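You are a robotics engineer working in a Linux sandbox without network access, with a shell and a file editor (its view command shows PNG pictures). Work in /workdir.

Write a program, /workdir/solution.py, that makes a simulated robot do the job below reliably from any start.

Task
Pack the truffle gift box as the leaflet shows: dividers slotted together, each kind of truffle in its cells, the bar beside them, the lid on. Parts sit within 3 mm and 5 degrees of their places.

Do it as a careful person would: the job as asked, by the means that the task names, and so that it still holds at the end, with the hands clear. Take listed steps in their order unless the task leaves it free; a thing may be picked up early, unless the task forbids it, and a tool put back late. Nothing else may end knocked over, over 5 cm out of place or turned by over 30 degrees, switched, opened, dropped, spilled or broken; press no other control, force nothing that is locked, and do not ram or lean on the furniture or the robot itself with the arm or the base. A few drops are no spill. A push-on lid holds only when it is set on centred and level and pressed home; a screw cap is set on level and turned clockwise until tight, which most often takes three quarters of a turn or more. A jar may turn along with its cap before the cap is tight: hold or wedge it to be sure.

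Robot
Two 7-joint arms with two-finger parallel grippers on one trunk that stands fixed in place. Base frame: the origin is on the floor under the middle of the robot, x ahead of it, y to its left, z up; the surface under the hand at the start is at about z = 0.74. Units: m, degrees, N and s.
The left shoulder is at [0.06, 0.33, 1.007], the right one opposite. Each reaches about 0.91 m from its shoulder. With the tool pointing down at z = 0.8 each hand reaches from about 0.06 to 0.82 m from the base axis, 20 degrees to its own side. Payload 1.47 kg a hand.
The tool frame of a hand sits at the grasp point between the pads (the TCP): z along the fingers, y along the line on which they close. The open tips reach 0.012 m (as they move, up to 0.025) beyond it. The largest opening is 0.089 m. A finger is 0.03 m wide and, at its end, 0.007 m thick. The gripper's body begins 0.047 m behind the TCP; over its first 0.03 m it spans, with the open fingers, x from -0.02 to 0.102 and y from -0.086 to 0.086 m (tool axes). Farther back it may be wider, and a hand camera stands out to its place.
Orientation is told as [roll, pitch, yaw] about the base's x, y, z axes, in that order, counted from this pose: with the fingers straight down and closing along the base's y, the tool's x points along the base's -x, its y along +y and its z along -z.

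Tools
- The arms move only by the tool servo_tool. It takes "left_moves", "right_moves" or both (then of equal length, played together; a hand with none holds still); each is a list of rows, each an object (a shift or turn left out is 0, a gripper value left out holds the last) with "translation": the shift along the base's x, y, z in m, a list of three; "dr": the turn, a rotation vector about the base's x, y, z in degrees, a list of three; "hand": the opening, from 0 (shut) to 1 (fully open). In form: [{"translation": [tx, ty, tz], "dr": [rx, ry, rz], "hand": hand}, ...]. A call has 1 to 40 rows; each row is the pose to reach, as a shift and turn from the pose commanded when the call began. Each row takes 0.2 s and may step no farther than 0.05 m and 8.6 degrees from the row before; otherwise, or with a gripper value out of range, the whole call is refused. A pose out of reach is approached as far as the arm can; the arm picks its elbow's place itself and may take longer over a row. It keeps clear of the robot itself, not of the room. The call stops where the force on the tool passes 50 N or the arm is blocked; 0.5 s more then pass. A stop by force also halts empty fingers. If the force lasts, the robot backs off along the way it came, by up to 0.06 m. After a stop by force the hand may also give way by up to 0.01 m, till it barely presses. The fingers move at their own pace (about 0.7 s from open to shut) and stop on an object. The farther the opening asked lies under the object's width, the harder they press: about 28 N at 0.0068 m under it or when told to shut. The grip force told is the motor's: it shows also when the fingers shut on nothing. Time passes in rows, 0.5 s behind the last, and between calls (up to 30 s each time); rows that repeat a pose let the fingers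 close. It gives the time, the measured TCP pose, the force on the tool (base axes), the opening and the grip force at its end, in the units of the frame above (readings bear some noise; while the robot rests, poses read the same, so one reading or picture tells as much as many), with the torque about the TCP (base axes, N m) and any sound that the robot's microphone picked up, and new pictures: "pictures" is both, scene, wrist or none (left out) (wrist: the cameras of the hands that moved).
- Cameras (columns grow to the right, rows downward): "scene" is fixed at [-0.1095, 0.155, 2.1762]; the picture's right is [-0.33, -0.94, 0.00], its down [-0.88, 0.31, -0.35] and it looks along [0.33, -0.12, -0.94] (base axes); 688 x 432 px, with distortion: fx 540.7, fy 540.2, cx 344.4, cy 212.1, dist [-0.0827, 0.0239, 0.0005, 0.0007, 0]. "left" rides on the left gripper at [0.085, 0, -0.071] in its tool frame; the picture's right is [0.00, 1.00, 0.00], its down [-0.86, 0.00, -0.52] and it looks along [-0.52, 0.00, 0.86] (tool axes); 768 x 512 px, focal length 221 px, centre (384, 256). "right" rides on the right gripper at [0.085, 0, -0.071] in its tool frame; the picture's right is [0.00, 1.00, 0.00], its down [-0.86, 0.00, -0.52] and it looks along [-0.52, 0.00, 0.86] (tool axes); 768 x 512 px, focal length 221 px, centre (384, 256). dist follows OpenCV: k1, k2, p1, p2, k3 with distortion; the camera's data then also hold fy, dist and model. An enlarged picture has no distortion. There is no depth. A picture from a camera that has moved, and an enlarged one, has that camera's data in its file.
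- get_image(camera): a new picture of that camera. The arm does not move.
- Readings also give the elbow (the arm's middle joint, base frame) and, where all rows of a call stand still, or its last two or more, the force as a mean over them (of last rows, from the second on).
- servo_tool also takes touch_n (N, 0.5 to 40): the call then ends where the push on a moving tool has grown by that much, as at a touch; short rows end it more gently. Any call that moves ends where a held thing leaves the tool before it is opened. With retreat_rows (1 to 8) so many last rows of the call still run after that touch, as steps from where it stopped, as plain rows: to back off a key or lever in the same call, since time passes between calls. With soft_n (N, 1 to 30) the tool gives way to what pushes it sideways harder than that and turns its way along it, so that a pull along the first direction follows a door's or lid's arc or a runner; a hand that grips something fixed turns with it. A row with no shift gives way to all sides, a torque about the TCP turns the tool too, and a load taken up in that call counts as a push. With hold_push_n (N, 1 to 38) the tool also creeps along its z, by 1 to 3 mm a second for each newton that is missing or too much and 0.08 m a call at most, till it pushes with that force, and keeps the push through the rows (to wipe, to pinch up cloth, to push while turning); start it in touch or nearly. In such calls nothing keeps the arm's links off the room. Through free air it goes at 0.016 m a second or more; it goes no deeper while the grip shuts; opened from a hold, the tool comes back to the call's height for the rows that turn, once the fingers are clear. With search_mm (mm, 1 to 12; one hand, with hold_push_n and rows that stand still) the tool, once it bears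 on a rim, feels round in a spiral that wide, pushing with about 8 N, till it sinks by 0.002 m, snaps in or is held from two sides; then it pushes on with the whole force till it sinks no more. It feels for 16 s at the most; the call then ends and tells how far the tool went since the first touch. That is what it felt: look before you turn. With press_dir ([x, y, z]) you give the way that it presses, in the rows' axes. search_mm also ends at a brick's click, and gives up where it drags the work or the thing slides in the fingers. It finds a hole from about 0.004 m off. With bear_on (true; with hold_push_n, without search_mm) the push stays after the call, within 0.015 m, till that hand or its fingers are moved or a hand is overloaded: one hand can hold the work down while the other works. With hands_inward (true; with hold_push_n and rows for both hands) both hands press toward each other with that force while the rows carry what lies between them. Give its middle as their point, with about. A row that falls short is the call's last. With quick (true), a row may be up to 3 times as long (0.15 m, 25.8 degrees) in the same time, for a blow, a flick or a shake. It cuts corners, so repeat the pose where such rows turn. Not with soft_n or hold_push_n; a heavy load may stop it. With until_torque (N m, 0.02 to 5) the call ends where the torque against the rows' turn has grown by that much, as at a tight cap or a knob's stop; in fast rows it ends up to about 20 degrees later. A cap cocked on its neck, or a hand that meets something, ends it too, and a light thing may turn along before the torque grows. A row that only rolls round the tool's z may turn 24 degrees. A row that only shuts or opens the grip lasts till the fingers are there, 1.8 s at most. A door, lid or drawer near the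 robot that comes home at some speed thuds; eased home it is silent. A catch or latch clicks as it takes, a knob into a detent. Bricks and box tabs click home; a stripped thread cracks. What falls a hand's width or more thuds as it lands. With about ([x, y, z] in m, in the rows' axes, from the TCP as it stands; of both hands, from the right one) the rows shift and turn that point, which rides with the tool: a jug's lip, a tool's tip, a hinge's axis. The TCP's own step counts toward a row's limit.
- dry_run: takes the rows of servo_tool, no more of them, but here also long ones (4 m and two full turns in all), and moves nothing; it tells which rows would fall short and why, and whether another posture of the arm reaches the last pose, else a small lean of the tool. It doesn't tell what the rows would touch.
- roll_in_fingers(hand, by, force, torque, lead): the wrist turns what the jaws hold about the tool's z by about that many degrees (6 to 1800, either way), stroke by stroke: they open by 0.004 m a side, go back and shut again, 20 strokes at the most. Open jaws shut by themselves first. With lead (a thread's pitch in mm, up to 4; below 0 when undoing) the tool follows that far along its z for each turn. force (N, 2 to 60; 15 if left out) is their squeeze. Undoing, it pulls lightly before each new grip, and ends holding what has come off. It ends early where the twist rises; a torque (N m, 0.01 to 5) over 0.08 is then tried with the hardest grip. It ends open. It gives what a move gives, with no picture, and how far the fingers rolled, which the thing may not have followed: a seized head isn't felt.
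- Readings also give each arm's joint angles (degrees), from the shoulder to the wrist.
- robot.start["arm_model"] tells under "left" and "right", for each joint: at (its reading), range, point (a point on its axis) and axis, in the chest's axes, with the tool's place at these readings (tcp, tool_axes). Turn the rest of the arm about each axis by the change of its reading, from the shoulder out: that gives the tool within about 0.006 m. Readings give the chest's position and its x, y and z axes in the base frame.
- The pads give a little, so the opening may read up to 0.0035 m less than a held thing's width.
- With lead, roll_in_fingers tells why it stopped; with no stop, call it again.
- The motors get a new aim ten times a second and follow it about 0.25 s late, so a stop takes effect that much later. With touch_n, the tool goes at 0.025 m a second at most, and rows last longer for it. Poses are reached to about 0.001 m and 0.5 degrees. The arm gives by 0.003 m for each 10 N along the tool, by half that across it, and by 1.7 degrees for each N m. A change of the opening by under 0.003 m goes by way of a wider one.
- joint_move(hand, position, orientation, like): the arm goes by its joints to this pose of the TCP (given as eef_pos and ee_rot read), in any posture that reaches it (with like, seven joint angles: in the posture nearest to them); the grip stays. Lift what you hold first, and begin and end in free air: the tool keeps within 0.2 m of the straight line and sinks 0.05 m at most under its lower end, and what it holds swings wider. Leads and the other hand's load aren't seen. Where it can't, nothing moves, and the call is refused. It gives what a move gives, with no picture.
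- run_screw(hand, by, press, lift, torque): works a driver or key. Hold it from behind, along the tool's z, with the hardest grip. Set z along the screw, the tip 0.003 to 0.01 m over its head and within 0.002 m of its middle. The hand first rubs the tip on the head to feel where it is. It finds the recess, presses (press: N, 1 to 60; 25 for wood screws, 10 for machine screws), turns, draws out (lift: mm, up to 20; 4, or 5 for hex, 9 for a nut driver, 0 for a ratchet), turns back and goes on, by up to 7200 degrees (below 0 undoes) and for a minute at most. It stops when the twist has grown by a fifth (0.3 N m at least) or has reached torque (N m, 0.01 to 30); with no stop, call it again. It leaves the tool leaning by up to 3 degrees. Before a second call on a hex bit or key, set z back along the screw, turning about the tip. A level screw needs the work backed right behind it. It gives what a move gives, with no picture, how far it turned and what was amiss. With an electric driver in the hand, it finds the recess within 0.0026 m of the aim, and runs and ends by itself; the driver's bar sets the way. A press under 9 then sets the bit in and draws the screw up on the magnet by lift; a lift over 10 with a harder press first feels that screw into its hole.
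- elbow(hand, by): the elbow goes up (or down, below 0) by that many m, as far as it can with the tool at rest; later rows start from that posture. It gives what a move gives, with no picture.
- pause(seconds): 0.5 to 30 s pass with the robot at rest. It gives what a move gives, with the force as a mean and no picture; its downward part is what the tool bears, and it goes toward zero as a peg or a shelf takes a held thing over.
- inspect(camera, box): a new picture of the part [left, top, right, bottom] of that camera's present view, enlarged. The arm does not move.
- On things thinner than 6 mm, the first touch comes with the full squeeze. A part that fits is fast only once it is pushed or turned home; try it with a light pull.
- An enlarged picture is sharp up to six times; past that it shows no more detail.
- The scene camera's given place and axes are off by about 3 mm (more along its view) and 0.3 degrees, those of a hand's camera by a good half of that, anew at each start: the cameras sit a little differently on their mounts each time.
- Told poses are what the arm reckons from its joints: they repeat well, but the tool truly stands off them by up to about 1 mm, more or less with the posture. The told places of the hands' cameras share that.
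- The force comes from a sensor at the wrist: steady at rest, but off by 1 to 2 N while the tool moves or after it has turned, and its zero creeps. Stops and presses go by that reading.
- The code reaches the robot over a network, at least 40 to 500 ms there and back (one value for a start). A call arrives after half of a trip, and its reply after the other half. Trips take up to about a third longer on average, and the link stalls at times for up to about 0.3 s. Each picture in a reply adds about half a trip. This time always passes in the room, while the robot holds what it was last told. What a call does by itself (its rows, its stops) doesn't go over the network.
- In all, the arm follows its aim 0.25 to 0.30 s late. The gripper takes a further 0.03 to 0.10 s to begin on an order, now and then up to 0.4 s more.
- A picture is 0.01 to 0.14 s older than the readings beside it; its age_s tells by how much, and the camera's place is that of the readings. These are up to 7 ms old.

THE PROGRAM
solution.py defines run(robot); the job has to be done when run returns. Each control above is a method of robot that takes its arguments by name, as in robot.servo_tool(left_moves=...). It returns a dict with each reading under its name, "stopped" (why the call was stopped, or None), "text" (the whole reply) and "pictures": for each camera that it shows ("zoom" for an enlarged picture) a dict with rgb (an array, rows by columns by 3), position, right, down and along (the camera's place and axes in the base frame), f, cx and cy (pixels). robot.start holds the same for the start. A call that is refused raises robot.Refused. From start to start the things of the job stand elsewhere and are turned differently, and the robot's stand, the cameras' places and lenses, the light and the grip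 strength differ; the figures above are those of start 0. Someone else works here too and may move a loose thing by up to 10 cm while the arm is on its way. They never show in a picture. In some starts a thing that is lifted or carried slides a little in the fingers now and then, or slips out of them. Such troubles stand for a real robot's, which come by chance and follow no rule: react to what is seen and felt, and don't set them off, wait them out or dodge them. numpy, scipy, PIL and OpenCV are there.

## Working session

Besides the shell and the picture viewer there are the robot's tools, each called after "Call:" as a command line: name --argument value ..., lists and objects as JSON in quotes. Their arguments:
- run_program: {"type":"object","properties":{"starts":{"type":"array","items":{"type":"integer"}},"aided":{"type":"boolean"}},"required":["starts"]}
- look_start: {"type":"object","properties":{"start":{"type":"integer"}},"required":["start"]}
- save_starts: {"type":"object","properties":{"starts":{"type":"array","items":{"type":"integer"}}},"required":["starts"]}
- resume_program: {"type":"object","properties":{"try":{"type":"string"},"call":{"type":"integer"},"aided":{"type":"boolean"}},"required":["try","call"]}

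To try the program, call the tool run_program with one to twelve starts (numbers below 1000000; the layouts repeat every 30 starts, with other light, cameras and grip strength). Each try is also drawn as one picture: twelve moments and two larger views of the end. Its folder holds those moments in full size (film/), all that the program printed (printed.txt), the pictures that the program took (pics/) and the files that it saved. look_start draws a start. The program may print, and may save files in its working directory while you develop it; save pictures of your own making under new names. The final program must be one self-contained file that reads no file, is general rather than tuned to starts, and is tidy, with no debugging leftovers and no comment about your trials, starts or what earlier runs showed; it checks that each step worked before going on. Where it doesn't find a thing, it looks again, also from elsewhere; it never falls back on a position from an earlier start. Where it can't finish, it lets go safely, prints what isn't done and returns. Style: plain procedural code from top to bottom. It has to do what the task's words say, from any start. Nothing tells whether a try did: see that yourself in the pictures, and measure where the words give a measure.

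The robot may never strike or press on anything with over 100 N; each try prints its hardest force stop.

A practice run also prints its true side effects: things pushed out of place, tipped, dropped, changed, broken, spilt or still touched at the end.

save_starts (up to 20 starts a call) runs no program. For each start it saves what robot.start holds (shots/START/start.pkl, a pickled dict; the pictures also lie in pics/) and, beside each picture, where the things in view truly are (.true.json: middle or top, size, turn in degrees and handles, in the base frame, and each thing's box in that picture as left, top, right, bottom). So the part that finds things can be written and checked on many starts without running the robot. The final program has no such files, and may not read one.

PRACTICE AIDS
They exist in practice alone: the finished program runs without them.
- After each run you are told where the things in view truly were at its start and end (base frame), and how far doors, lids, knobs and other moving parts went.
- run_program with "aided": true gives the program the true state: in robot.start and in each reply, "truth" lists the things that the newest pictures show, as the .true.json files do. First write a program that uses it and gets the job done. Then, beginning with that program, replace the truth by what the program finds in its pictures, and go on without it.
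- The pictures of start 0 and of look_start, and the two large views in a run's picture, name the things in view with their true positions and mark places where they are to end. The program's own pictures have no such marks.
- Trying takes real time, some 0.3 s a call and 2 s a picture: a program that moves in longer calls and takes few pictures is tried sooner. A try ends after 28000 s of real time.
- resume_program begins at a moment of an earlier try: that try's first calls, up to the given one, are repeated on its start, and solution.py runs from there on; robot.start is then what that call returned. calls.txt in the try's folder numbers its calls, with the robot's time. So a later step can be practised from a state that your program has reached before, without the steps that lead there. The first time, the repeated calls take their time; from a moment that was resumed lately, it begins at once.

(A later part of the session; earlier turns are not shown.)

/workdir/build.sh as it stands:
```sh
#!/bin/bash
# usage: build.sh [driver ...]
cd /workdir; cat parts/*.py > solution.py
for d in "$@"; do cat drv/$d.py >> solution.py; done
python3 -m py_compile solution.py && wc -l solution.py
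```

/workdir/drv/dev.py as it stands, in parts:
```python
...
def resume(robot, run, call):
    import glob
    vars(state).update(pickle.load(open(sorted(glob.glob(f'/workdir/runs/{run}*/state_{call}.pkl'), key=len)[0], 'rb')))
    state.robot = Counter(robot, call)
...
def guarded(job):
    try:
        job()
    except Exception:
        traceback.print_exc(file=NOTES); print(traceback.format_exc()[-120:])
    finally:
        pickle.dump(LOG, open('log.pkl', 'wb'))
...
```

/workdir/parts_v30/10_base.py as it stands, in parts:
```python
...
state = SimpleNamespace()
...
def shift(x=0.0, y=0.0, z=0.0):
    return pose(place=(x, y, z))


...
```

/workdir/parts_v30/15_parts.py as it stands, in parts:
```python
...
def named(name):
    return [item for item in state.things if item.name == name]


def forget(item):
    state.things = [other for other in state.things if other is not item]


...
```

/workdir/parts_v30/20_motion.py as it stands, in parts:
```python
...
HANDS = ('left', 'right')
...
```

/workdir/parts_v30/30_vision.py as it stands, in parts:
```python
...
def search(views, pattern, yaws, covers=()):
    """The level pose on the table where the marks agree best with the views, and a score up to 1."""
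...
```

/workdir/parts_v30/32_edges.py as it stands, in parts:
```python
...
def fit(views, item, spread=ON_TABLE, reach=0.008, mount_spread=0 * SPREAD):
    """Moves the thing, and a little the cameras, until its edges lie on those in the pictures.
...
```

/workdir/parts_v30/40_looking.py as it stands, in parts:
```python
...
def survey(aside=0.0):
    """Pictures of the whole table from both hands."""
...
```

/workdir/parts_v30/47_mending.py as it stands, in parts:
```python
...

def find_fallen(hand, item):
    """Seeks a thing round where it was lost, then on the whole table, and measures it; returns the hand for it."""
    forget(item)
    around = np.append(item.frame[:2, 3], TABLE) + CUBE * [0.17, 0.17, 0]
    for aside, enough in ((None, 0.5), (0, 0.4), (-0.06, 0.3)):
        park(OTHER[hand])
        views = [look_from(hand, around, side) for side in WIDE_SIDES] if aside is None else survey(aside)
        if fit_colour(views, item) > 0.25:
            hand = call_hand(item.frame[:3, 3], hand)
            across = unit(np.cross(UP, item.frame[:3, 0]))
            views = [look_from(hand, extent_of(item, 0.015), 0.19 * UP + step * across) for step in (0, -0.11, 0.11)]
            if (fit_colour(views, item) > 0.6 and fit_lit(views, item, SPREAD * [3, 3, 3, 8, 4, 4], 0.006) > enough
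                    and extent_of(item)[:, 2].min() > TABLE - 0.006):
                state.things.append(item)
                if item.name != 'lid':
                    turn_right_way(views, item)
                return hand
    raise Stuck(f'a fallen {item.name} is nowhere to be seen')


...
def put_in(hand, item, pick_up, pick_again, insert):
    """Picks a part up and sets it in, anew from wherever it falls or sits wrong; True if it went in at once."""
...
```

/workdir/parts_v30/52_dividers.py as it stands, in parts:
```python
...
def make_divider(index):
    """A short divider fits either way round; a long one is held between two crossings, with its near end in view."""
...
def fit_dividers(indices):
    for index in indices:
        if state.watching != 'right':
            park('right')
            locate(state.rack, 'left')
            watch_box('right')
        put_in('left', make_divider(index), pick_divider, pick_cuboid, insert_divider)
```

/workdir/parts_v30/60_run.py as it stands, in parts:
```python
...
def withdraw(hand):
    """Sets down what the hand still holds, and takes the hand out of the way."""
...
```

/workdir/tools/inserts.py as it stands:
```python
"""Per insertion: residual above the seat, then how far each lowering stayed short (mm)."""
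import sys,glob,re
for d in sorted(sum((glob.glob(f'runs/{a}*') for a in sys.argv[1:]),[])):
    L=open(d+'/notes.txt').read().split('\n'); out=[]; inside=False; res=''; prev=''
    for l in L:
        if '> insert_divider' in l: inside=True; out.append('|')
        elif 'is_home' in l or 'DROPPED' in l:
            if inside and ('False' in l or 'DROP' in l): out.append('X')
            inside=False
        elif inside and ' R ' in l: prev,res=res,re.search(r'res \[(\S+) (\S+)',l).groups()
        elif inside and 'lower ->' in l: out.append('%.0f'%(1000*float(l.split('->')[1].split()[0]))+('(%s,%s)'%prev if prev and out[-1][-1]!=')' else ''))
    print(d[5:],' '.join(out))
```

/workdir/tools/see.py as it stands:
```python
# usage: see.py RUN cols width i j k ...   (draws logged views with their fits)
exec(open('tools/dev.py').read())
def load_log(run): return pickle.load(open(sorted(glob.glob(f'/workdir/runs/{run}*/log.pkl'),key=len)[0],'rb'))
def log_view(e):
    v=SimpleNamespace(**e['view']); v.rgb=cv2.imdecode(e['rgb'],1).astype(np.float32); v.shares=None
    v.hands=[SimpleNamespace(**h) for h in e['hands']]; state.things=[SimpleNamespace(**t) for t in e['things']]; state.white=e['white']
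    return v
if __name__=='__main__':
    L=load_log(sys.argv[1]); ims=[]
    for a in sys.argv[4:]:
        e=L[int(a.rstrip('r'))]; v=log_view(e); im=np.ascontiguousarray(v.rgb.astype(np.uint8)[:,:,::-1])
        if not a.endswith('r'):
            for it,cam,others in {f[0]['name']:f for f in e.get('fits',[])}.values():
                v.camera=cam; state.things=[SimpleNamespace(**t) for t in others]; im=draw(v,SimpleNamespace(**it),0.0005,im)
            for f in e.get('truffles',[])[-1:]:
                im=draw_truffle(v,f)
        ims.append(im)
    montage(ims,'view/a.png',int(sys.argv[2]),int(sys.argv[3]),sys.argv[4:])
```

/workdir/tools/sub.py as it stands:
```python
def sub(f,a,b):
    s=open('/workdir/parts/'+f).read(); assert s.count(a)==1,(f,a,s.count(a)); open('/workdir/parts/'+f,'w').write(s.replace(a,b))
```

```bash
cd /workdir && cat parts/54_truffles.py parts/56_bar_lid.py
```

```text
# ---------------------------------------------------------------- picking truffles

TRUFFLE_OPENING, CELL_OPENING = 0.040, 0.0355
TRUFFLE_SIDES = ([-0.08, -0.04, 0.15], [0.01, 0.08, 0.15])
ANY_TILT, UPRIGHT = 3.0, 0.01
TIPPING, LYING = 50, 75
ON_TABLE_OR_TRAY = TABLE + np.array([0.0163, 0.0224])
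CELLS = [(row, PATTERN[row].index(kind)) for kind in KINDS for row in range(3)]


def cell_frame(row, column):
    return shift(COLUMNS[column], ROWS[row], FLOOR - CUP_FOOT[1])


def cell_place(cell):
    return (state.box.frame @ cell_frame(*cell))[:3, 3]


def over_box(place):
    return (abs(apply(inv(state.box.frame), place)[:2]) < [0.123, 0.081]).all()


def make_truffle(place, kind=None, confirmed=True):
    return thing('truffle', shift(*place), TRUFFLE, kind=kind, confirmed=confirmed, doubted=False, misses=0)


def stands(truffle):
    return tilt_of(truffle.frame[:3, 2]) < TIPPING


def seek_truffles(views):
    """Adds the likeliest spots in these views until twelve truffles are accounted for."""
    known = [item.frame[:3, 3] for item in named('truffle')] + [cell_place(cell) for cell in state.packed]
    spots = truffle_spots(views, known + state.false_spots)
    if spots:
        heap = np.median(known or [place for _, place, _ in spots[:8]], 0)
        spots.sort(key=lambda spot: -spot[0] * np.exp(-(norm(spot[1] - heap) / 0.45) ** 2))
        state.things += [make_truffle(place, kind, confirmed=False) for _, place, kind in spots[:12 - len(known)]]


def seek_missing(truffle):
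    """Forgets a truffle that is not where it was thought to be, and looks round that place."""
    forget(truffle)
    hand = call_hand(truffle.frame[:3, 3], 'right')
    around = np.append(truffle.frame[:2, 3], TABLE) + CUBE * [0.13, 0.13, 0]
    seek_truffles([look_from(hand, around, side) for side in WIDE_SIDES])


def update_truffle(truffle, views, spread):
    """Fits the truffle to the views; True if there is one."""
    score, frame, kind = fit_truffle(views, truffle.frame[:3, 3], spread)
    if score < 0.1 or not 0.011 < frame[2, 3] - TABLE < 0.075 or not on_table(frame[:3, 3]):
        return False
    truffle.frame = frame if tilt_of(frame[:3, 2]) > TIPPING else shift(*frame[:3, 3])
    truffle.kind, truffle.confirmed = kind, True
    return True


def truffle_grips(truffle):
    """Grips on the ball: by the finger tips along its axis, or else such that it can be stood up.

    The corners of the pads, pointing down, reach into a cell along its diagonal.
    """
    tip, to_truffle, grips = tip_depth(0.031), pose(truffle.frame[:3, :3].T), []
    for yaw in heading(state.box.frame[:3, 0]) + np.arange(0, 360, 15):
        if stands(truffle):
            grips.append((0, tool_at((0, 0, tip + 0.0015), yaw)))
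        for pitch, high in itertools.product(range(-45, 46, 15), (-0.002, 0.0015)):
            asides = [0.008 * np.sin(np.radians(pitch))] + [0.0125 * np.sign(pitch)] * (abs(pitch) >= 30)
            for aside in asides:
                grip = to_truffle @ tool_at((0, 0, 0), yaw, pitch) @ shift(aside, 0, -tip - high)
                cost = 800 + 8 * tilt_of(-grip[:3, 2]) + 600 * grip[2, 1] ** 2 + 30000 * high
                grips.append((cost + 300 * (abs(aside) > 0.01), grip))
    return grips


def lift_truffle(hand, truffle):
    """Lifts the held truffle; from near the table's edge it goes inward as it rises, where there is a clear way."""
    start, outline, things = state.aim[hand], laden_outline(hand, None), obstacles(hand)
    inward, above_tray = short_of_room(truffle.taken_at), raised(start, 0.008)
    stops = [start, raised(start, 0.025)]
    for share, aside in itertools.product((1, 0.6, 0.3) if inward else (), (0, 0.5, -0.5, 1, -1)):
        goal = shift(inward * share, inward * share * aside) @ stops[-1]
        if within_reach(hand, goal) and all(clearance(p, outline, things, 0) > 0.003
                                            for p in path(hand, above_tray, goal, 0.005)):
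            stops = [start, above_tray, goal]
            break
    play(hand, list(poses_through(hand, stops, 0.008))[:-1])


def close_on_truffle(hand, truffle, goal):
    """Holds the truffle lightly, further down if the fingers meet it above its widest part; True if it is held."""
    opening = width(hand)
    move(hand, backed(goal, 0.018))
    for deeper, least_width in ((0, 0.03), (0.0012, 0.0295), (0.0024, 0.025)):
        if lower(hand, backed(goal, -deeper), 4) > 0.003:
            break
        set_fingers(hand, 0.028)
        if reading(hand, 'grip_force') < 8:
            set_fingers(hand, 0.024)
        if width(hand) > least_width and reading(hand, 'grip_force') > 5:
            take_hold(hand, truffle)
            lift_truffle(hand, truffle)
            return True
        set_fingers(hand, opening)
    move(hand, backed(goal, 0.04))
    return False


def pick_truffle(hand, truffle, views):
    """Takes a truffle that was measured in these views; False if it has moved or is not held."""
    place = truffle.frame[:3, 3]
    cell = min(CELLS, key=lambda cell: norm(cell_place(cell) - place))
    in_cell = norm(cell_place(cell) - place) < 0.012
    grip = approach(hand, truffle, truffle_grips(truffle), CELL_OPENING if in_cell else TRUFFLE_OPENING, 0.04)
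    if grip is None:
        if in_cell:
            centre_in_cell(hand, truffle, cell)
        return False
    last = snap(hand, extent_of(truffle, 0.012))
    score, frame, _ = fit_truffle([last], place, [0.003, 0.0002, ANY_TILT])
    aside = norm(np.cross(frame[:3, 3] - place, unit(place - last.camera[:3, 3])))
    truffle.doubted = (score < 0.05 or aside > (0.009 if in_cell else 0.004)) and not truffle.doubted
    if truffle.doubted:
        return False
    _, frame, _ = fit_truffle([last] + views, place, [0.002, 0.002, ANY_TILT])
    truffle.frame = pose(truffle.frame[:3, :3], place if in_cell else frame[:3, 3])
    if stands(truffle) and min(abs(frame[2, 3] - ON_TABLE_OR_TRAY)) < 0.0014 and not over_box(place):
        state.flat_spots.append(frame[:3, 3])
    return close_on_truffle(hand, truffle, truffle.frame @ grip)


def stand_up(hand, truffle):
    """Puts the held truffle down as upright as the hand can lean, where another has stood."""
    grip, options = inv(truffle.grip), []
    spots = [(0, spot) for spot in state.flat_spots] + [(600, truffle.taken_at)] * (not over_box(truffle.taken_at))
    for (cost, spot), yaw, lean in itertools.product(spots, range(0, 360, 30), range(0, 51, 10)):
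        plain = tool_at((0, 0, 0), yaw)[:3, :3] @ truffle.grip[:3, :3]
        tilt = lean_to(plain[:, 2])
        if lean < tilt_of(plain[:, 2]) + 10:
            axes = Rotation.from_rotvec(-unit(tilt) * min(norm(tilt), np.radians(lean))).as_matrix() @ plain
            frame = pose(axes, spot + UP * (CUP_FOOT[1] - (SKIN @ axes[2]).min()))
            if all(norm((item.frame[:3, 3] - spot)[:2]) > 0.045 for item in named('truffle') if item is not truffle):
                left = tilt_of(axes[:, 2])
                askew = 20 * left if left < 35 else 1000 + 6 * max(0, left - LYING) + 4 * lean
                far = 1500 * norm(spot[:2] - [0.48, -0.25]) + 6000 * short_of_room(spot)
                options.append((cost + askew + far, frame @ grip))
    goal = approach(hand, thing('spot', np.eye(4), []), options, TRUFFLE_OPENING, 0.03, TABLE + 0.005)
    if goal is None:
        raise Stuck('there is no room to stand a truffle up')
    move(hand, raised(goal, 0.01), step=0.006)
    lower(hand, goal, 2.5, beyond=0.003)
    let_go(hand, TRUFFLE_OPENING)
    move(hand, backed(state.aim[hand], 0.04), step=0.008)
    truffle.frame = shift(*truffle.frame[:3, 3])


def next_truffle(kind):
    """The loose truffle to deal with: one astray in the box, the most upright of this kind, or a doubtful one."""
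    loose = ([item for item in named('truffle') if over_box(item.frame[:3, 3])]
             or [item for item in named('truffle') if item.kind == kind]
             or [item for item in named('truffle') if not item.confirmed])
    return min(loose, key=lambda item: tilt_of(item.frame[:3, 2]) + 100 * item.misses) if loose else None


def fetch_truffle(kind):
    """Picks up a truffle of this kind, upright in the fingers; returns the hand that holds it."""
    asides = itertools.cycle((-0.04, 0.04, 0))
    for _ in range(24):
        truffle = next_truffle(kind)
        if truffle is None:
            state.things = [item for item in state.things if item.name != 'truffle']
            seek_truffles(survey(next(asides)))
            state.false_spots = []
            continue
        hand = call_hand(truffle.frame[:3, 3], 'right')
        views = [look_from(hand, extent_of(truffle, 0.014), side, TRUFFLE_OPENING) for side in TRUFFLE_SIDES]
        if not update_truffle(truffle, views, [0.005, 0.004, ANY_TILT]) or truffle.misses > 3:
            state.false_spots += [truffle.frame[:3, 3]] * (not truffle.confirmed or truffle.misses > 3)
            seek_missing(truffle)
            continue
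        wanted = truffle.kind == kind and (state.flat_spots or truffle is next_truffle(kind))
        if not (wanted or over_box(truffle.frame[:3, 3])):
            continue
        if not pick_truffle(hand, truffle, views):
            truffle.misses += not truffle.doubted
        elif wanted and tilt_of(-truffle.grip[:3, 2]) < 7:
            return hand
        else:
            stand_up(hand, truffle)
    raise Stuck(f'no {KINDS[kind]} truffle can be picked up')


# ---------------------------------------------------------------- filling the cells

def hover_at_cell(hand, seats, grip, opening):
    """Goes over the first of these sets of seats that the hand reaches, and measures the box; returns the goal."""
    for _ in range(4):
        cleared = ([clear_of_box(hand, seat, grip, CELL_OPENING) for seat in choice] for choice in seats)
        seat = next((seat for seat in (seat_for(hand, choice, grip) for choice in cleared) if seat is not None), None)
        if seat is None or not travel(hand, raised(state.box.frame @ seat @ grip, 0.038), opening,
                                      then=[state.box.frame @ seat @ grip]):
            raise Stuck('there is no way to a cell')
        before = state.box.frame
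        if box_views(hand, extent_of(state.box)) and difference(before, state.box.frame)[0] < 0.005:
            return state.box.frame @ seat @ grip
    raise Stuck('the box cannot be measured')


def set_in_cell(hand, cell):
    """Lowers the held truffle as far as the fingers can open there and lets it go; for a far cell the hand leans."""
    grip, foot = inv(state.held[hand].grip), shift(z=CUP_FOOT[1])
    outward = turn('z', bearing(hand, cell_place(cell)) - heading(state.box.frame[:3, 0]))
    seats = [[raised(cell_frame(*cell), 0.0005) @ foot @ outward @ turn('y', -lean) @ inv(outward) @ inv(foot)
              @ turn('z', yaw - yaw_and_lean(grip)[0]) for yaw in range(0, 360, 90)] for lean in range(0, 25, 4)]
    goal = hover_at_cell(hand, seats, grip, None)
    move(hand, raised(goal, 0.026))
    lower(hand, goal, 4)
    let_go(hand, CELL_OPENING)
    move(hand, raised(goal, 0.03))


def centre_in_cell(hand, truffle, cell):
    """Shuts the fingers lightly over the middle of the cell, along it and across, which slides the truffle there."""
    offset = apply(inv(state.box.frame @ cell_frame(*cell)), truffle.frame[:3, 3])
    truffle.frame = pose(truffle.frame[:3, :3], cell_place(cell))
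    for yaw, off in zip((90, 0), abs(offset)):
        if off > 0.0008:
            opening = min(0.045, CELL_OPENING + 2 * off)
            seats = [[cell_frame(*cell) @ turn('z', yaw + askew + flip) for flip in (0, 180)]
                     for askew in (0, 15, -15, 30, -30)]
            goal = hover_at_cell(hand, seats, tool_at((0, 0, tip_depth(CELL_OPENING)), 0), opening)
            move(hand, raised(goal, 0.018))
            if lower(hand, goal, 3) < 0.002:
                set_fingers(hand, set_fingers(hand, 0.026) + 0.0035)
            move(hand, raised(goal, 0.03))


def look_into(hand, cell):
    """Looks into a cell from above; returns the truffle in it, or None."""
    view = view_from_above(hand, apply(cell_frame(*cell), CUBE * [0.055, 0.055, 0.017]), 0.14)
    middle = cell_place(cell)
    due = [item for item in named('truffle') if norm((item.frame[:3, 3] - middle)[:2]) < 0.024]
    found = make_truffle(middle)
    if not update_truffle(found, [view], [0.004, 0.0003, ANY_TILT]) or norm(found.frame[:3, 3] - middle) > 0.024:
        for item in due:
            seek_missing(item)
        return None
    for item in due:
        forget(item)
    state.things.append(found)
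    if stands(found):
        update_truffle(found, [view], [0.002, 0.0003, UPRIGHT])
    return found


def fill_cell(cell):
    """Sees to it that the right truffle stands in the middle of this cell; True if it did so already."""
    kind, limit = PATTERN[cell[0]][cell[1]], 0.0015
    blocks = moved_blocks(cell_frame(*cell), [block(13, 13, (-17, 14), HIDDEN)])
    if cell in state.packed:
        state.packed.remove(cell)
        state.box.blocks.remove(blocks[0])
        state.things.append(make_truffle(cell_place(cell), kind))
        limit = 0.002
    for attempt in range(10):
        hand = call_hand(cell_place(cell), 'right')
        truffle = look_into(hand, cell)
        offset = norm((truffle.frame[:3, 3] - cell_place(cell))[:2]) if truffle else np.inf
        if offset > 0.01 or truffle.kind != kind or not stands(truffle):
            try:
                set_in_cell(fetch_truffle(kind), cell)
            except Dropped as dropped:
                seek_missing(dropped.args[0])
        elif offset > limit:
            centre_in_cell(hand, truffle, cell)
            limit = min(0.0023, limit + 0.0002)
        else:
            forget(truffle)
            state.box.blocks += blocks
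            state.packed.append(cell)
            return attempt == 0
    raise Stuck(f'a cell cannot be filled with its {KINDS[kind]} truffle')


def pack_truffles():
    """Fills the cells kind by kind, and goes over them until all are found right."""
    for _ in range(4):
        if all([fill_cell(cell) for cell in CELLS]):
            state.box.checked_at = state.box.frame
            return
    raise Stuck('the truffles do not stay in their cells')


def box_was_moved():
    """Whether the box has been moved since the truffles were last found right."""
    distance, angle = difference(state.box.frame, state.box.checked_at)
    return distance > 0.007 or angle > 3


# ---------------------------------------------------------------- the bar

def pick_bar(hand, bar):
    """Lifts the bar by its top; returns the hand, or None."""
    park(OTHER[hand])
    locate(bar, hand)
    if not pick(hand, bar, top_grips(hand, bar, range(-28, 29, 4), (0, -8, 8)), thickness_of(bar)):
        return None
    hold_square(hand, bar)
    move(hand, backed(state.aim[hand], 0.03), step=0.008)
    return hand


def bar_is_home(hand, bar):
    """Whether the bar stands on the orange strip with its letters up."""
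    before, seat = bar.frame, bar.seats[0]
    views = [view_from_above(hand, apply(seat @ shift(y=side), CUBE * [0.085, 0.085, 0.027]), 0.22)
             for side in (-0.025, 0.025)]
    bar.frame = state.box.frame @ seat
    turn_right_way(views, bar)
    if tilt_of(bar.frame[:3, 2]) < 90 and joins_box(views, bar, seat, SPREAD * [3, 3, 0, 0, 0, 3]):
        return True
    bar.frame = before
    return False


def insert_bar(hand, bar):
    """Stands the bar on the orange strip; True if it is seen to be there."""
    for nudge in (-0.0004, -0.002, 0.001):
        seat = line_up(hand, bar, shift(z=0.042), SPREAD * [2, 0.4, 2, 2, 3, 0.5])
        goal = state.box.frame @ shift(nudge) @ clear_of_box(hand, seat, inv(bar.grip), 0.026) @ inv(bar.grip)
        move(hand, raised(goal, 0.03))
        if lower(hand, goal, 5) < 0.008:
            break
        move(hand, raised(goal, 0.04), step=0.006)
    else:
        raise Stuck('the bar does not go in')
    let_go(hand, 0.026)
    move(hand, raised(goal, 0.04))
    return bar_is_home(hand, bar)


def pack_bar():
    bar = state.bar
    bar.colour, bar.depth = ORANGE, 0.007
    bar.holds = list(itertools.product((0, 0.015, -0.015, 0.03, -0.03, 0.042, -0.042), (0, 180)))
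    bar.seats = [shift(BAR_PLACE, 0, FLOOR) @ turn('z', yaw) for yaw in (90, -90)]
    bar.signs = np.array([(x, y, 0.027) for x in np.arange(-0.04, 0.04, 0.001) for y in (-0.002, 0.002)])
    if not put_in('right', bar, pick_bar, pick_cuboid, insert_bar) or box_was_moved():
        pack_truffles()


# ---------------------------------------------------------------- the lid

BOW_WIDTH = 0.036


def bow_grips(hand, lid):
    grips = [tool_at((0, 0, 0.0415 + tip_depth(0.03)), yaw) for yaw in range(0, 360, 90)]
    return [(0, grip) for grip in grips if seat_for(hand, lid.seats, grip) is not None]


def seat_under(lid):
    """The seat over which the lid sits squarely on the box, or None."""
    for seat in lid.seats:
        distance, angle = difference(lid.frame, state.box.frame @ seat)
        if distance < 0.008 and angle < 2:
            return seat
    return None


def pick_lid(hand, lid):
    """Lifts the lid by its bow; returns the hand, or None."""
    park(OTHER[hand])
    locate(lid, hand)
    if not pick(hand, lid, bow_grips(hand, lid), BOW_WIDTH):
        return None
    lid.first_place = lid.frame
    take_hold(hand, lid)
    move(hand, raised(state.aim[hand], 0.04), step=0.008)
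    return hand


def lay_aside(hand, lid):
    """Puts the held lid back on the table, if there is room, and goes over the truffles again; True if it did."""
    aside = min((lid.first_place @ turn('z', yaw) @ inv(lid.grip) for yaw in (0, 180)),
                key=lambda frame: abs(wrist_angle(hand, frame) - 180))
    if (clearance(lid.first_place, surface_points(lid.blocks), obstacles(hand), 0) < 0
            or not travel(hand, raised(aside, 0.02), then=[aside])):
        return False
    lower(hand, aside, 4, beyond=0.004)
    let_go(hand, BOW_WIDTH + FINGER_ROOM)
    move(hand, raised(aside, 0.05))
    pack_truffles()
    return True


def pick_fallen_lid(hand, lid):
    """Takes the lid however it lies; one that fell askew on the box may have shifted the truffles."""
    grip = approach(hand, lid, bow_grips(hand, lid), BOW_WIDTH + FINGER_ROOM)
    if (grip is None or fit([snap(hand, extent_of(lid, 0.01))], lid, SPREAD * 2, reach=0.006) < 0.45
            or not grasp(hand, lid.frame @ grip, BOW_WIDTH)):
        return None
    take_hold(hand, lid)
    if seat_under(lid) is not None:
        return hand
    on_box = clearance(lid.frame, surface_points(lid.blocks), [state.box], 0) < 0.003
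    move(hand, raised(state.aim[hand], 0.045), step=0.008)
    return pick_lid('left', lid) if on_box and lay_aside(hand, lid) else hand


def lower_lid(hand, lid):
    """Brings the held lid level over the box and down on it; returns its seat, or None if it was laid aside."""
    for _ in range(4):
        seat = line_up(hand, lid, shift(z=0.04), SPREAD * [2, 2, 2, 3, 3, 3])
        if box_was_moved() and lay_aside(hand, lid):
            return None
        goal = state.box.frame @ seat @ inv(lid.grip)
        move(hand, raised(goal, 0.034))
        if lower(hand, goal, 6) < 0.003:
            return seat
        move(hand, raised(goal, 0.04), step=0.006)
    raise Stuck('the lid does not go on')


def set_lid_on(hand, lid):
    """Sets the lid on and presses it home; True if it is seen to be there."""
    seat = lower_lid(hand, lid) if seat_under(lid) is None else seat_under(lid)
    if seat is None:
        return False
    lower(hand, raised(state.aim[hand], -0.012), 15)
    let_go(hand, BOW_WIDTH + FINGER_ROOM)
    move(hand, raised(state.aim[hand], 0.055))
    return is_home([snap(h, extent_of(lid, 0.01)) for h in (hand, OTHER[hand])], lid, seat, SPREAD * 2)


def close_lid():
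    lid = state.lid
    lid.colour, lid.first_place = PURPLE, lid.frame
    lid.seats = [shift(z=FLOOR) @ turn('z', yaw) for yaw in (0, 180)]
    put_in('left', lid, pick_lid, pick_fallen_lid, set_lid_on)
```

```bash
cd /workdir && cat > /tmp/ed.py <<'E'
exec(open('tools/sub.py').read())
sub('47_mending.py', '''def find_fallen(hand, item):''', '''def refit(views, item):
    """Measures a thing that may have been pushed, if it shows in these pictures, near its old place or elsewhere."""
    before = item.frame
    if fit(views, item) < 0.6:
        item.frame = search(views, item.marks, range(0, 360, 4), named('leaflet'))[1]
        if fit(views, item) < 0.6:
            item.frame = before


def find_fallen(hand, item):''')
sub('47_mending.py', '''else survey(aside)
        if fit_colour''', '''else survey(aside)
        for other in named('rack') + named('lid') + named('box'):
            refit(views, other)
        if fit_colour''')
E
python3 /tmp/ed.py && cat > drv/e18.py <<'E'
def job(robot):
    resume(robot, '049_start124', 135)
    d = make_divider(2); d.frame = shift(0.605, 0.367, 0.7565)
    for t in list(state.things):
        if t.name == 'divider': forget(t)
    put_in('left', d, lambda hand, item: None, pick_cuboid, insert_divider)
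    fit_dividers(range(3, 6))
    for hand in HANDS: withdraw(hand)
    print('all in')
def run(robot): guarded(lambda: job(robot))
E
./build.sh dev e18; sed -n 130,138p runs/049_start124/calls.txt | cut -c1-150
```

```text
2143 solution.py
130 213.6 s servo_tool
131 214.9 s servo_tool
132 217.2 s servo_tool
133 218.7 s servo_tool
134 221.0 s servo_tool
135 222.3 s servo_tool
136 222.7 s dry_run
137 225.2 s servo_tool
138 225.3 s inspect
```

Call:
resume_program --try "049_start124" --call 135

```text
start 124: the program ran to its end; ended at 482 s after 145 calls; force stops 0; side effects: none; picture: runs/050_start124/film.png
truly, at the start (base frame, m): gift box middle [0.431, 0.003, 0.753], turned -86.0 degrees; short card divider middle [0.544, 0.358, 0.755], turned -81.0 degrees; short card divider middle [0.577, 0.363, 0.755], turned -81.0 degrees; short card divider middle [0.61, 0.368, 0.755], turned -81.0 degrees; short card divider middle [0.642, 0.373, 0.755], turned -81.0 degrees; long card divider middle [0.675, 0.377, 0.755], turned -81.0 degrees; long card divider middle [0.708, 0.382, 0.755], turned -81.0 degrees; cocoa truffle middle [0.336, -0.194, 0.762], turned -125.0 degrees; cocoa truffle middle [0.434, -0.168, 0.762], turned 90.0 degrees; cocoa truffle middle [0.484, -0.183, 0.762], turned -92.0 degrees; coconut truffle middle [0.282, -0.278, 0.756], turned 129.0 degrees; coconut truffle middle [0.418, -0.245, 0.762], turned -92.0 degrees; coconut truffle middle [0.48, -0.235, 0.762], turned 36.0 degrees; pistachio truffle middle [0.295, -0.341, 0.756], turned -80.0 degrees; pistachio truffle middle [0.416, -0.309, 0.762], turned -92.0 degrees; pistachio truffle middle [0.484, -0.351, 0.762], turned -136.0 degrees
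truly, at the end (base frame, m): gift box middle [0.431, 0.001, 0.753], turned -86.0 degrees; short card divider middle [0.427, 0.068, 0.755], turned -176.0 degrees; short card divider middle [0.43, 0.019, 0.755], turned -176.0 degrees; short card divider middle [0.433, -0.03, 0.755], turned -176.0 degrees; short card divider middle [0.436, -0.079, 0.755], turned -176.0 degrees; long card divider middle [0.455, 0.015, 0.755], turned -87.0 degrees; long card divider middle [0.406, 0.012, 0.755], turned -86.0 degrees; cocoa truffle middle [0.336, -0.194, 0.762], turned -125.0 degrees; cocoa truffle middle [0.434, -0.168, 0.762], turned 90.0 degrees; cocoa truffle middle [0.484, -0.183, 0.762], turned -92.0 degrees; coconut truffle middle [0.282, -0.278, 0.756], turned 129.0 degrees; coconut truffle middle [0.418, -0.245, 0.762], turned -92.0 degrees; coconut truffle middle [0.48, -0.235, 0.762], turned 36.0 degrees; pistachio truffle middle [0.295, -0.341, 0.756], turned -80.0 degrees; pistachio truffle middle [0.416, -0.309, 0.762], turned -92.0 degrees; pistachio truffle middle [0.484, -0.351, 0.762], turned -136.0 degrees
all in
```

```bash
cd /workdir && sed -n 1,45p runs/050_start124/notes.txt | cut -c1-170; python3 tools/inserts.py 049 | tail -30; for r in runs/049_*; do echo $r $(tail -1 $r/calls.txt | cut -c1-40) $(grep -c '!!' $r/notes.txt); done
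```

```text
 135  222.3 > put_in left divider <function job.<local <function traced.<lo <function traced.<lo j [-20, 21, 17, 124, -13, 28, -75]
 135  222.3 !! > find_fallen left divider j [-20, 21, 17, 124, -13, 28, -75]
 141  227.6   fit rack [0, 1] 0.21 (0.3 -0.2 -0.5 | -0.2 0.1 -0.2)
 141  227.6   search [0, 1] 0.89 (642.0 373.0 740.0 | 0.0 0.0 -84.0)
 141  227.6   fit rack [0, 1] 0.97 (0.9 -0.3 -0.1 | 0.1 0.0 2.3)
 141  227.6   fit lid [0, 1] 0.87 (1.9 -1.5 0.8 | -0.0 -0.0 1.8)
 141  227.6   fit box [0, 1] 0.00 (-0.0 -0.0 -0.2 | -0.1 0.2 -0.0)
 141  227.6   search [0, 1] 0.27 (423.0 586.0 740.0 | 0.0 0.0 180.0)
 141  227.6   fit box [0, 1] 0.09 (-12.9 4.6 -0.0 | -0.0 0.0 -0.1)
 141  227.6   colour divider [0, 1] 1.58 (604.8 366.7 760.3 | -116.2 -134.9 1.8)
 150  243.7   colour divider [2, 3, 4] 2.41 (602.1 364.7 766.1 | -135.8 117.7 -1.2)
 150  243.7   fit divider [2, 3, 4] 1.00 (-1.6 -0.2 0.4 | -0.8 -0.4 -0.2)
 150  243.7   right way None (602.1 366.3 765.7 | -117.7 -136.1 0.1)
 150  243.7 > pick_cuboid left divider
 152  248.4     approach -> (54.8 -0.0 -14.8 | 0.0 0.0 180.0)
 154  251.6     lower -> 0.0002 F [0.1 0.2 0.1] w 0.0141 0.0
 155  252.9     set_fingers -> 0.0027 F [0.  0.4 0.1] w 0.0027 20.1
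 155  252.9     grasp -> True
 156  254.8 !! > hand_over left divider 0 [2]
 156  254.8     hand_over -> False
 156  254.8 !! > hand_over left divider 0 [34]
 156  254.8     hand_over -> False
 156  254.8 !! > hand_over left divider 1 [34]
 162  264.4   fit divider [5, 6] 0.97 (-0.2 0.3 1.5 | 3.3 -0.3 -0.1)
 164  268.5     lower -> -0.0045 F [-0.1  0.2  0.1] w 0.0312 0.1
 165  269.8     set_fingers -> 0.0204 F [-0.1  0.2  0.2] w 0.0204 22.9
 165  269.8     grasp -> True
 166  271.5     set_fingers -> 0.0141 F [-0.4  0.  -0.1] w 0.0141 0.0
 167  273.4     hand_over -> True
 167  273.4 !! > hand_over right divider 0 [2]
 175  289.3   fit divider [7, 8] 0.95 (0.7 0.2 -0.3 | -2.9 0.1 0.1)
 177  293.3     lower -> 0.0001 F [-0.1  0.  -0.1] w 0.0141 0.1
 178  294.6     set_fingers -> 0.0027 F [ 0.  -0.2  0.1] w 0.0027 19.9
 178  294.6     grasp -> True
 179  295.9     set_fingers -> 0.0309 F [-1.1 -0.2  0.1] w 0.0309 0.1
 180  297.8     hand_over -> True
 180  297.8 > insert_divider left divider
 188  310.6   fit box [10, 11] 0.89 (0.5 0.0 -0.4 | -0.0 -0.1 -0.0)
 188  310.6   fit divider [10, 11] 0.96 (0.4 0.1 -0.2 | -0.1 0.5 0.0)
 188  310.6   fit divider [10] 1.00 (0.0 0.0 0.0 | 0.0 0.0 0.0)
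 190  314.5   STOP stopped in row 8 (left hand): the force on the tool changed 
 190  316.9     lower -> 0.0005 F [ 0.  -0.1  0.8] w 0.0027 19.8
 191  316.9   STOP stopped in row 3 (left hand): the force on the tool changed 
 191  318.3     lower -> 0.0044 F [-0.2  0.   0.8] w 0.0027 19.7
 192  319.6     set_fingers -> 0.0141 F [0.1 0.  0. ] w 0.0141 0.0
049_start121 | 1 4 | 1 5 | X | 0 4 | 1 5 | 0 4 | 2 5
049_start124 | 1 4 | 1 4 | X
049_start127 | 1 4 | 1 5 | 0 4 | 0 4 | 1 4 | 1 4
049_start130 | -0 4 | 1 5 | 0 4 | 0 4 | 0 3 | 0 3
049_start133 | 20 4 | 1 5 | 1 4 | -0 3 | 0 4 | -0 4
049_start136 | 0 4 | 1 4 | 0 4 | 0 4 | 0 4 | 0 4
049_start139 | -0 4 | 0 4 | 0 4 | 0 4 | 1 5 | -0 4
049_start142 | 0 4 | 0 4 | 1 4 | 1 4 | -0 4 | -0 4
049_start145 | 1 5 | 0 4 | -0 4 | 19 3 | -0 4 | 0 4
049_start148 | 1 4 | 1 5 | 1 5 | 0 4 | 0 4 | 1 4
runs/049_start121 751 1207.5 s servo_tool 9
runs/049_start124 347 552.1 s servo_tool 11
runs/049_start127 645 954.1 s servo_tool 0
runs/049_start130 771 1208.0 s servo_tool 8
runs/049_start133 638 1098.3 s servo_tool 2
runs/049_start136 645 950.6 s servo_tool 3
runs/049_start139 653 977.3 s servo_tool 3
runs/049_start142 908 1466.9 s servo_tool 15
runs/049_start145 646 1200.7 s servo_tool 1
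runs/049_start148 697 1069.0 s servo_tool 2
```

```bash
cd /workdir && for s in 130 142 121; do echo == $s; grep '!!' runs/049_start$s/notes.txt | cut -c1-150; done; ./build.sh; awk 'length>120' solution.py; cp -r parts parts_v31
```

```text
== 130
 426  656.9 !!   STOP stopped in row 2 (right hand): the held thing left the tool;
 458  710.3 !! > stand_up right truffle
 477  739.4 !! > stand_up right truffle
 604  944.6 !!   STOP stopped in row 8 (right hand): the held thing left the tool;
 605  948.2 !!   SHORT right (2.9 2.6 -1.1 | -0.2 0.3 0.6) ["right joints allow a turn about the tool's z of: [150.0, -190.0]"]
 605  948.2 !! DROPPED truffle (503.2 -368.4 795.5 | -0.1 0.3 0.1)
 605  948.2 !! > seek_missing truffle
 733 1138.1 !! > look_again lid left
== 142
  97  160.6 !!   SHORT left (0.6 0.6 -4.2 | 0.0 -0.1 0.3) ["left joints allow a turn about the tool's z of: [230.0, -190.0]"]
 108  175.8 !!   STOP stopped in row 6 (left hand): the held thing left the tool; 
 109  179.2 !! DROPPED divider (748.7 372.1 759.7 | -0.1 -0.1 -87.8)
 109  179.2 !! > find_fallen left divider j [9, 58, -24, 59, 21, 67, 80]
 142  235.3 !!   SHORT left (0.7 0.4 -4.5 | -0.1 0.2 0.1) ["left joints allow a turn about the tool's z of: [230.0, -180.0]"]
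 144  238.5 !!   SHORT left (-0.4 -0.2 4.7 | 0.1 -0.2 0.1) ["left joints allow a turn about the tool's z of: [230.0, -180.0]"]
 160  266.0 !!   SHORT left (1.3 0.2 -4.3 | -0.0 -0.1 0.0) ["left joints allow a turn about the tool's z of: [230.0, -170.0]"]
 162  269.2 !!   SHORT left (-0.7 -0.2 4.1 | -0.0 0.0 0.0) ["left joints allow a turn about the tool's z of: [230.0, -170.0]"]
 296  486.9 !! > stand_up right truffle
 318  527.8 !! > stand_up right truffle
 365  596.4 !! > seek_missing truffle
 544  870.6 !! > stand_up right truffle
 649 1048.1 !! > stand_up right truffle
 755 1210.8 !! > find_fallen right bar j [14, 19, 10, 98, -4, 63, -146]
 782 1259.6 !! > find_fallen right bar j [4, 30, 40, 93, -20, 65, 148]
== 121
 110  189.1 !!   STOP stopped in row 12 (left hand): the held thing left the tool;
 111  193.8 !!   SHORT left (3.8 -4.0 -0.0 | 0.1 0.0 -0.4) ["left joints allow a turn about the tool's z of: [250.0, -170.0]"]
 111  193.8 !! DROPPED divider (635.0 322.3 777.1 | 0.3 -0.5 -148.4)
 111  193.8 !! > find_fallen left divider j [28, 21, -18, 112, 9, 48, 37]
 195  344.7 !! DROPPED divider (786.6 407.3 758.4 | 4.6 -5.1 -98.0)
 195  344.7 !! > find_fallen left divider j [-8, 62, -2, 49, 4, 63, 72]
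 509  818.8 !!   STOP stopped in row 5 (right hand): the held thing left the tool;
 510  822.9 !! DROPPED truffle (610.9 -276.5 774.7 | 0.0 -0.1 0.3)
 510  822.9 !! > seek_missing truffle
2006 solution.py
```

```bash
cd /workdir && awk '$1>=735 && $1<=815' runs/049_start142/notes.txt | cut -c1-170; echo; awk '$1>=418 && $1<=436' runs/049_start130/notes.txt | cut -c1-170
```

```text
 736 1186.1     lower -> 0.0004 F [0.  0.2 0.1] w 0.0299 0.1
 737 1187.4     set_fingers -> 0.0189 F [-0.1  0.2  0.2] w 0.0189 27.7
 737 1187.4     grasp -> True
 745 1197.6   fit box [169, 170] 0.88 (0.1 0.2 -0.5 | -0.0 0.2 -0.0)
 745 1197.6   fit bar [169, 170] 0.90 (1.6 -0.2 1.4 | 0.2 0.4 -0.0)
 745 1197.6   fit bar [169] 0.91 (1.9 -0.0 -0.0 | -0.0 0.0 -0.1)
 747 1203.5     lower -> -0.0001 F [ 0.1 -0.2 -0.6] w 0.0189 28.2
 748 1204.8     set_fingers -> 0.0260 F [0.1 0.  0. ] w 0.026 0.0
 752 1208.4   fit box [171] 0.90 (0.4 -0.3 0.5 | 0.1 -0.1 -0.0)
 755 1210.8   fit box [172] 0.83 (-0.1 -0.0 0.1 | -0.0 -0.2 0.0)
 755 1210.8   right way None (537.8 -64.3 745.7 | -0.3 0.1 -9.4)
 755 1210.8   fit bar [171, 172] 0.89 (3.7 0.5 -0.0 | -0.0 0.0 -0.0)
 755 1210.8     is_home -> False
 755 1210.8 !! > find_fallen right bar j [14, 19, 10, 98, -4, 63, -146]
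 764 1226.7   colour bar [173, 174] 0.87 (544.9 -61.1 746.8 | -2.7 6.7 169.3)
 770 1243.4     take_posture -> True [ -14.  -27.   -1.  117.   -0.   90. -105.]
 776 1252.5   colour bar [175, 176, 177] 1.48 (542.2 -62.7 746.4 | -0.6 -3.8 170.6)
 776 1252.5   fit bar [175, 176, 177] 0.73 (-0.1 1.7 -2.1 | 3.1 -0.3 -0.0)
 776 1252.5   right way None (542.0 -64.3 744.2 | -0.5 0.1 -9.4)
 779 1257.2   fit box [178] 0.80 (-0.4 -0.1 -0.1 | -0.0 0.2 -0.1)
 782 1259.6   fit box [179] 0.78 (0.4 0.2 0.1 | -0.0 -0.0 0.1)
 782 1259.6   right way None (538.0 -64.4 745.4 | -0.1 0.1 -9.3)
 782 1259.6   fit bar [178, 179] 0.92 (3.9 1.3 -0.0 | -0.0 0.0 -0.1)
 782 1259.6     is_home -> False
 782 1259.6 > pick_cuboid right bar
 782 1259.6     approach -> None
 782 1259.6     approach -> None
 782 1259.6     approach -> None
 782 1259.6     approach -> None
 782 1259.6 !! > find_fallen right bar j [4, 30, 40, 93, -20, 65, 148]
 788 1278.6   colour bar [180, 181] 1.10 (541.7 -59.2 756.0 | 1.4 -27.4 169.1)
 794 1291.8     take_posture -> True [ -14.  -27.   -1.  118.   -0.   90. -105.]
 800 1300.8   colour bar [182, 183, 184] 1.60 (542.4 -62.0 746.7 | -0.9 -7.0 170.6)
 800 1300.8   fit bar [182, 183, 184] 0.68 (-0.6 2.0 0.9 | 5.1 -0.1 -0.1)
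 800 1300.8   right way None (542.7 -64.2 747.4 | -0.1 0.7 170.6)
 803 1305.6   fit box [185] 0.85 (-0.4 -0.0 -0.2 | 0.0 0.0 -0.1)
 806 1307.8   fit box [186] 0.78 (0.2 0.1 -0.0 | -0.0 -0.0 0.1)
 806 1307.8   right way None (538.0 -64.3 745.2 | -0.1 0.1 -9.3)
 806 1307.8   fit bar [185, 186] 0.94 (3.9 1.1 -0.0 | 0.0 0.0 -0.1)
 806 1307.8     is_home -> False
 806 1307.8 > pick_cuboid right bar
 808 1312.8     approach -> (0.0 0.0 44.8 | 0.0 180.0 0.0)
 810 1316.1     lower -> -0.0001 F [ 0.3  0.1 -0.2] w 0.0299 0.1
 811 1317.4     set_fingers -> 0.0189 F [-0.1 -0.6  0.4] w 0.0189 27.6
 811 1317.4     grasp -> True

 420  647.7   fit box [101] 0.85 (-0.1 0.3 0.3 | -0.1 0.0 -0.0)
 420  647.7   truffle [101] pistachio 0.73 [382.6 -35.6 762.6] [-1.8 -0.4  0. ] tilt 9
 420  647.7   truffle [101] pistachio 0.73 [382.5 -35.6 762.6] [-0.1 -0.  -0. ] tilt 0
 420  647.7     look_into right (1, 3) pistachio [ 1.  -1.7 -0. ] tilt 0
 420  647.7 > centre_in_cell right truffle (1,3)
 423  652.8   fit box [102] 0.92 (-0.2 0.1 -0.4 | 0.3 -0.1 0.0)
 425  656.9     lower -> 0.0001 F [-0.6  0.   0.2] w 0.0372 0.1
 426  656.9 !!   STOP stopped in row 2 (right hand): the held thing left the tool;
 426  659.2     set_fingers -> 0.0274 F [0.  0.1 1. ] w 0.0274 1.3
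 427  660.2     set_fingers -> 0.0308 F [ 0.   0.3 -0.3] w 0.0308 0.2
 431  664.9   fit box [103] 0.87 (0.4 -0.1 0.4 | -0.2 0.1 -0.0)
 433  668.9     lower -> -0.0002 F [ 0.1 -0.2 -0.2] w 0.0388 0.0
 434  670.2     set_fingers -> 0.0277 F [-0.4 -0.1  1.4] w 0.0277 3.1
 435  671.3     set_fingers -> 0.0312 F [ 0.2 -0.5  0.1] w 0.0312 0.0
```

```bash
cd /workdir && python3 tools/leaf.py 049 2>&1 | tail -12; ls runs/049_start142/film
```

```text
049_start121 still 654 [(13, [290.0, 169.0], [42.0, -30.8])]
049_start124 still 735 []
049_start127 still 1156 []
049_start130 still 681 []
049_start133 still 1043 []
049_start136 still 946 []
049_start139 still 966 []
049_start142 still 995 []
049_start145 still 787 []
049_start148 still 891 []
00_0s.png
01_58s.png
02_100s.png
03_166s.png
04_234s.png
05_365s.png
06_511s.png
07_741s.png
08_867s.png
09_1071s.png
10_1252s.png
11_1467s.png
```

```bash
cd /workdir && for r in runs/049_start1{21,27,30,33,36,39,42,45,48}; do echo == $r; awk '/> pack_bar/{p=1} /> close_lid/{p=0} p' $r/notes.txt | grep -E 'fit bar|approach' | cut -c12-90 | tail -n +2 | head -7; done; awk '$1>=811 && $1<=832' runs/049_start142/notes.txt | cut -c1-170; python3 tools/see.py 049_start142 3 520 169 170 171
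```

```text
== runs/049_start121
     approach -> (0.0 0.0 44.8 | 180.0 -0.0 0.0)
   fit bar [162] 0.95 (-1.2 1.2 0.1 | 0.2 -0.0 0.0)
   fit bar [164, 165] 0.95 (0.0 0.5 0.7 | -0.8 -0.1 -0.1)
   fit bar [164] 0.94 (0.0 -0.0 -0.0 | 0.0 -0.0 0.0)
   fit bar [166, 167] 0.86 (-1.7 0.5 -0.0 | -0.0 0.0 0.4)
== runs/049_start127
     approach -> (-42.0 1.4 44.1 | 176.0 -0.0 0.0)
   fit bar [140] 1.00 (-0.8 -0.1 1.4 | 0.2 -0.0 -0.1)
   fit bar [142, 143] 0.95 (-0.2 0.1 1.0 | 0.5 0.2 -0.1)
   fit bar [142] 0.97 (-0.0 0.0 -0.0 | 0.0 -0.0 -0.0)
   fit bar [144, 145] 0.93 (-1.8 1.3 0.0 | 0.0 -0.0 1.2)
== runs/049_start130
     approach -> (-15.0 0.0 44.8 | 180.0 -0.0 0.0)
   fit bar [161] 0.94 (-1.7 -0.0 0.9 | -0.0 -0.0 -0.0)
   fit bar [163, 164] 0.88 (0.9 -0.2 0.9 | 0.2 0.1 0.0)
   fit bar [163] 0.88 (-0.0 -0.0 -0.0 | -0.0 -0.0 0.0)
   fit bar [165, 166] 0.94 (0.4 0.5 -0.0 | 0.0 -0.0 -0.1)
== runs/049_start133
     approach -> (0.0 0.0 44.8 | 0.0 180.0 0.0)
   fit bar [141] 0.95 (0.3 1.3 1.1 | 0.4 -0.0 0.1)
   fit bar [143, 144] 0.84 (-0.3 0.4 1.5 | -1.2 -0.1 -0.2)
   fit bar [143] 0.65 (0.2 0.0 0.0 | 0.0 0.0 0.0)
   fit bar [145, 146] 0.94 (0.8 -0.2 -0.0 | -0.0 0.0 0.4)
== runs/049_start136
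     approach -> (0.0 0.0 44.8 | 180.0 -0.0 0.0)
   fit bar [142] 0.95 (-1.1 0.8 0.3 | 0.3 -0.0 0.0)
   fit bar [144, 145] 0.98 (0.4 0.2 1.1 | -0.4 -0.2 -0.2)
   fit bar [144] 0.97 (-0.1 -0.0 -0.0 | 0.0 -0.0 0.0)
   fit bar [146, 147] 0.96 (-1.4 0.2 -0.0 | -0.0 0.0 0.2)
== runs/049_start139
     approach -> (-30.0 2.8 43.3 | 0.0 179.6 -12.6)
   fit bar [142] 1.00 (0.2 1.6 0.5 | 0.2 -0.1 0.0)
   fit bar [144, 145] 0.88 (-0.8 0.8 0.4 | 0.2 0.3 -0.2)
   fit bar [144] 0.89 (0.1 0.1 -0.0 | 0.0 -0.0 -0.2)
   fit bar [146, 147] 0.74 (0.4 -0.8 0.0 | 0.0 -0.0 -0.2)
== runs/049_start142
     approach -> (-42.0 0.0 44.8 | 180.0 -0.0 0.0)
   fit bar [167] 1.00 (-0.9 0.4 0.5 | 0.5 0.0 0.1)
   fit bar [169, 170] 0.90 (1.6 -0.2 1.4 | 0.2 0.4 -0.0)
   fit bar [169] 0.91 (1.9 -0.0 -0.0 | -0.0 0.0 -0.1)
   fit bar [171, 172] 0.89 (3.7 0.5 -0.0 | -0.0 0.0 -0.0)
   fit bar [175, 176, 177] 0.73 (-0.1 1.7 -2.1 | 3.1 -0.3 -0.0)
   fit bar [178, 179] 0.92 (3.9 1.3 -0.0 | -0.0 0.0 -0.1)
== runs/049_start145
     approach -> (0.0 0.0 44.8 | 0.0 180.0 0.0)
   fit bar [141] 1.00 (0.7 0.0 0.1 | 0.5 0.1 -0.1)
   fit bar [143, 144] 0.95 (0.2 0.1 1.0 | -0.8 -0.3 0.0)
   fit bar [143] 0.88 (0.1 0.0 -0.0 | 0.0 0.0 -0.0)
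   fit bar [145, 146] 0.57 (-0.2 -0.7 -0.0 | -0.0 -0.0 0.2)
== runs/049_start148
     approach -> (0.0 0.0 44.8 | 0.0 180.0 0.0)
   fit bar [147] 0.94 (0.9 1.3 1.4 | 0.4 0.1 0.0)
   fit bar [149, 150] 0.87 (-0.7 0.0 0.9 | -0.1 -0.4 0.0)
   fit bar [149] 0.81 (0.2 -0.0 -0.0 | -0.0 0.0 0.0)
   fit bar [151, 152] 0.95 (1.0 0.1 -0.0 | -0.0 0.0 0.0)
 811 1317.4     set_fingers -> 0.0189 F [-0.1 -0.6  0.4] w 0.0189 27.6
 811 1317.4     grasp -> True
 819 1323.3   fit box [188, 189] 0.93 (0.3 -0.5 -0.3 | 0.0 0.1 -0.0)
 819 1323.3   fit bar [188, 189] 0.84 (1.8 -0.2 -2.0 | -0.9 -0.1 0.1)
 819 1323.3   fit bar [188] 0.82 (0.1 -0.0 -0.0 | -0.0 0.0 -0.0)
 821 1329.1     lower -> -0.0000 F [-0.1 -0.3 -1.2] w 0.0189 27.6
 822 1330.4     set_fingers -> 0.0264 F [-0.1 -0.1 -0.2] w 0.0264 0.1
 826 1334.2   fit box [190] 0.90 (-0.2 0.4 0.1 | -0.0 0.0 -0.0)
 829 1340.0     take_posture -> True [ -14.  -27.   -1.  118.   -1.   90. -105.]
 832 1344.1   fit box [191] 0.90 (-0.0 -0.1 0.2 | 0.0 -0.0 0.0)
 832 1344.1   right way None (537.8 -64.4 745.1 | -0.0 0.1 -9.3)
 832 1344.1   fit bar [190, 191] 0.96 (0.8 0.1 -0.0 | -0.0 0.0 0.2)
 832 1344.1     is_home -> True
 832 1344.1 > pack_truffles
 832 1344.1 > fill_cell (0,0)
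```

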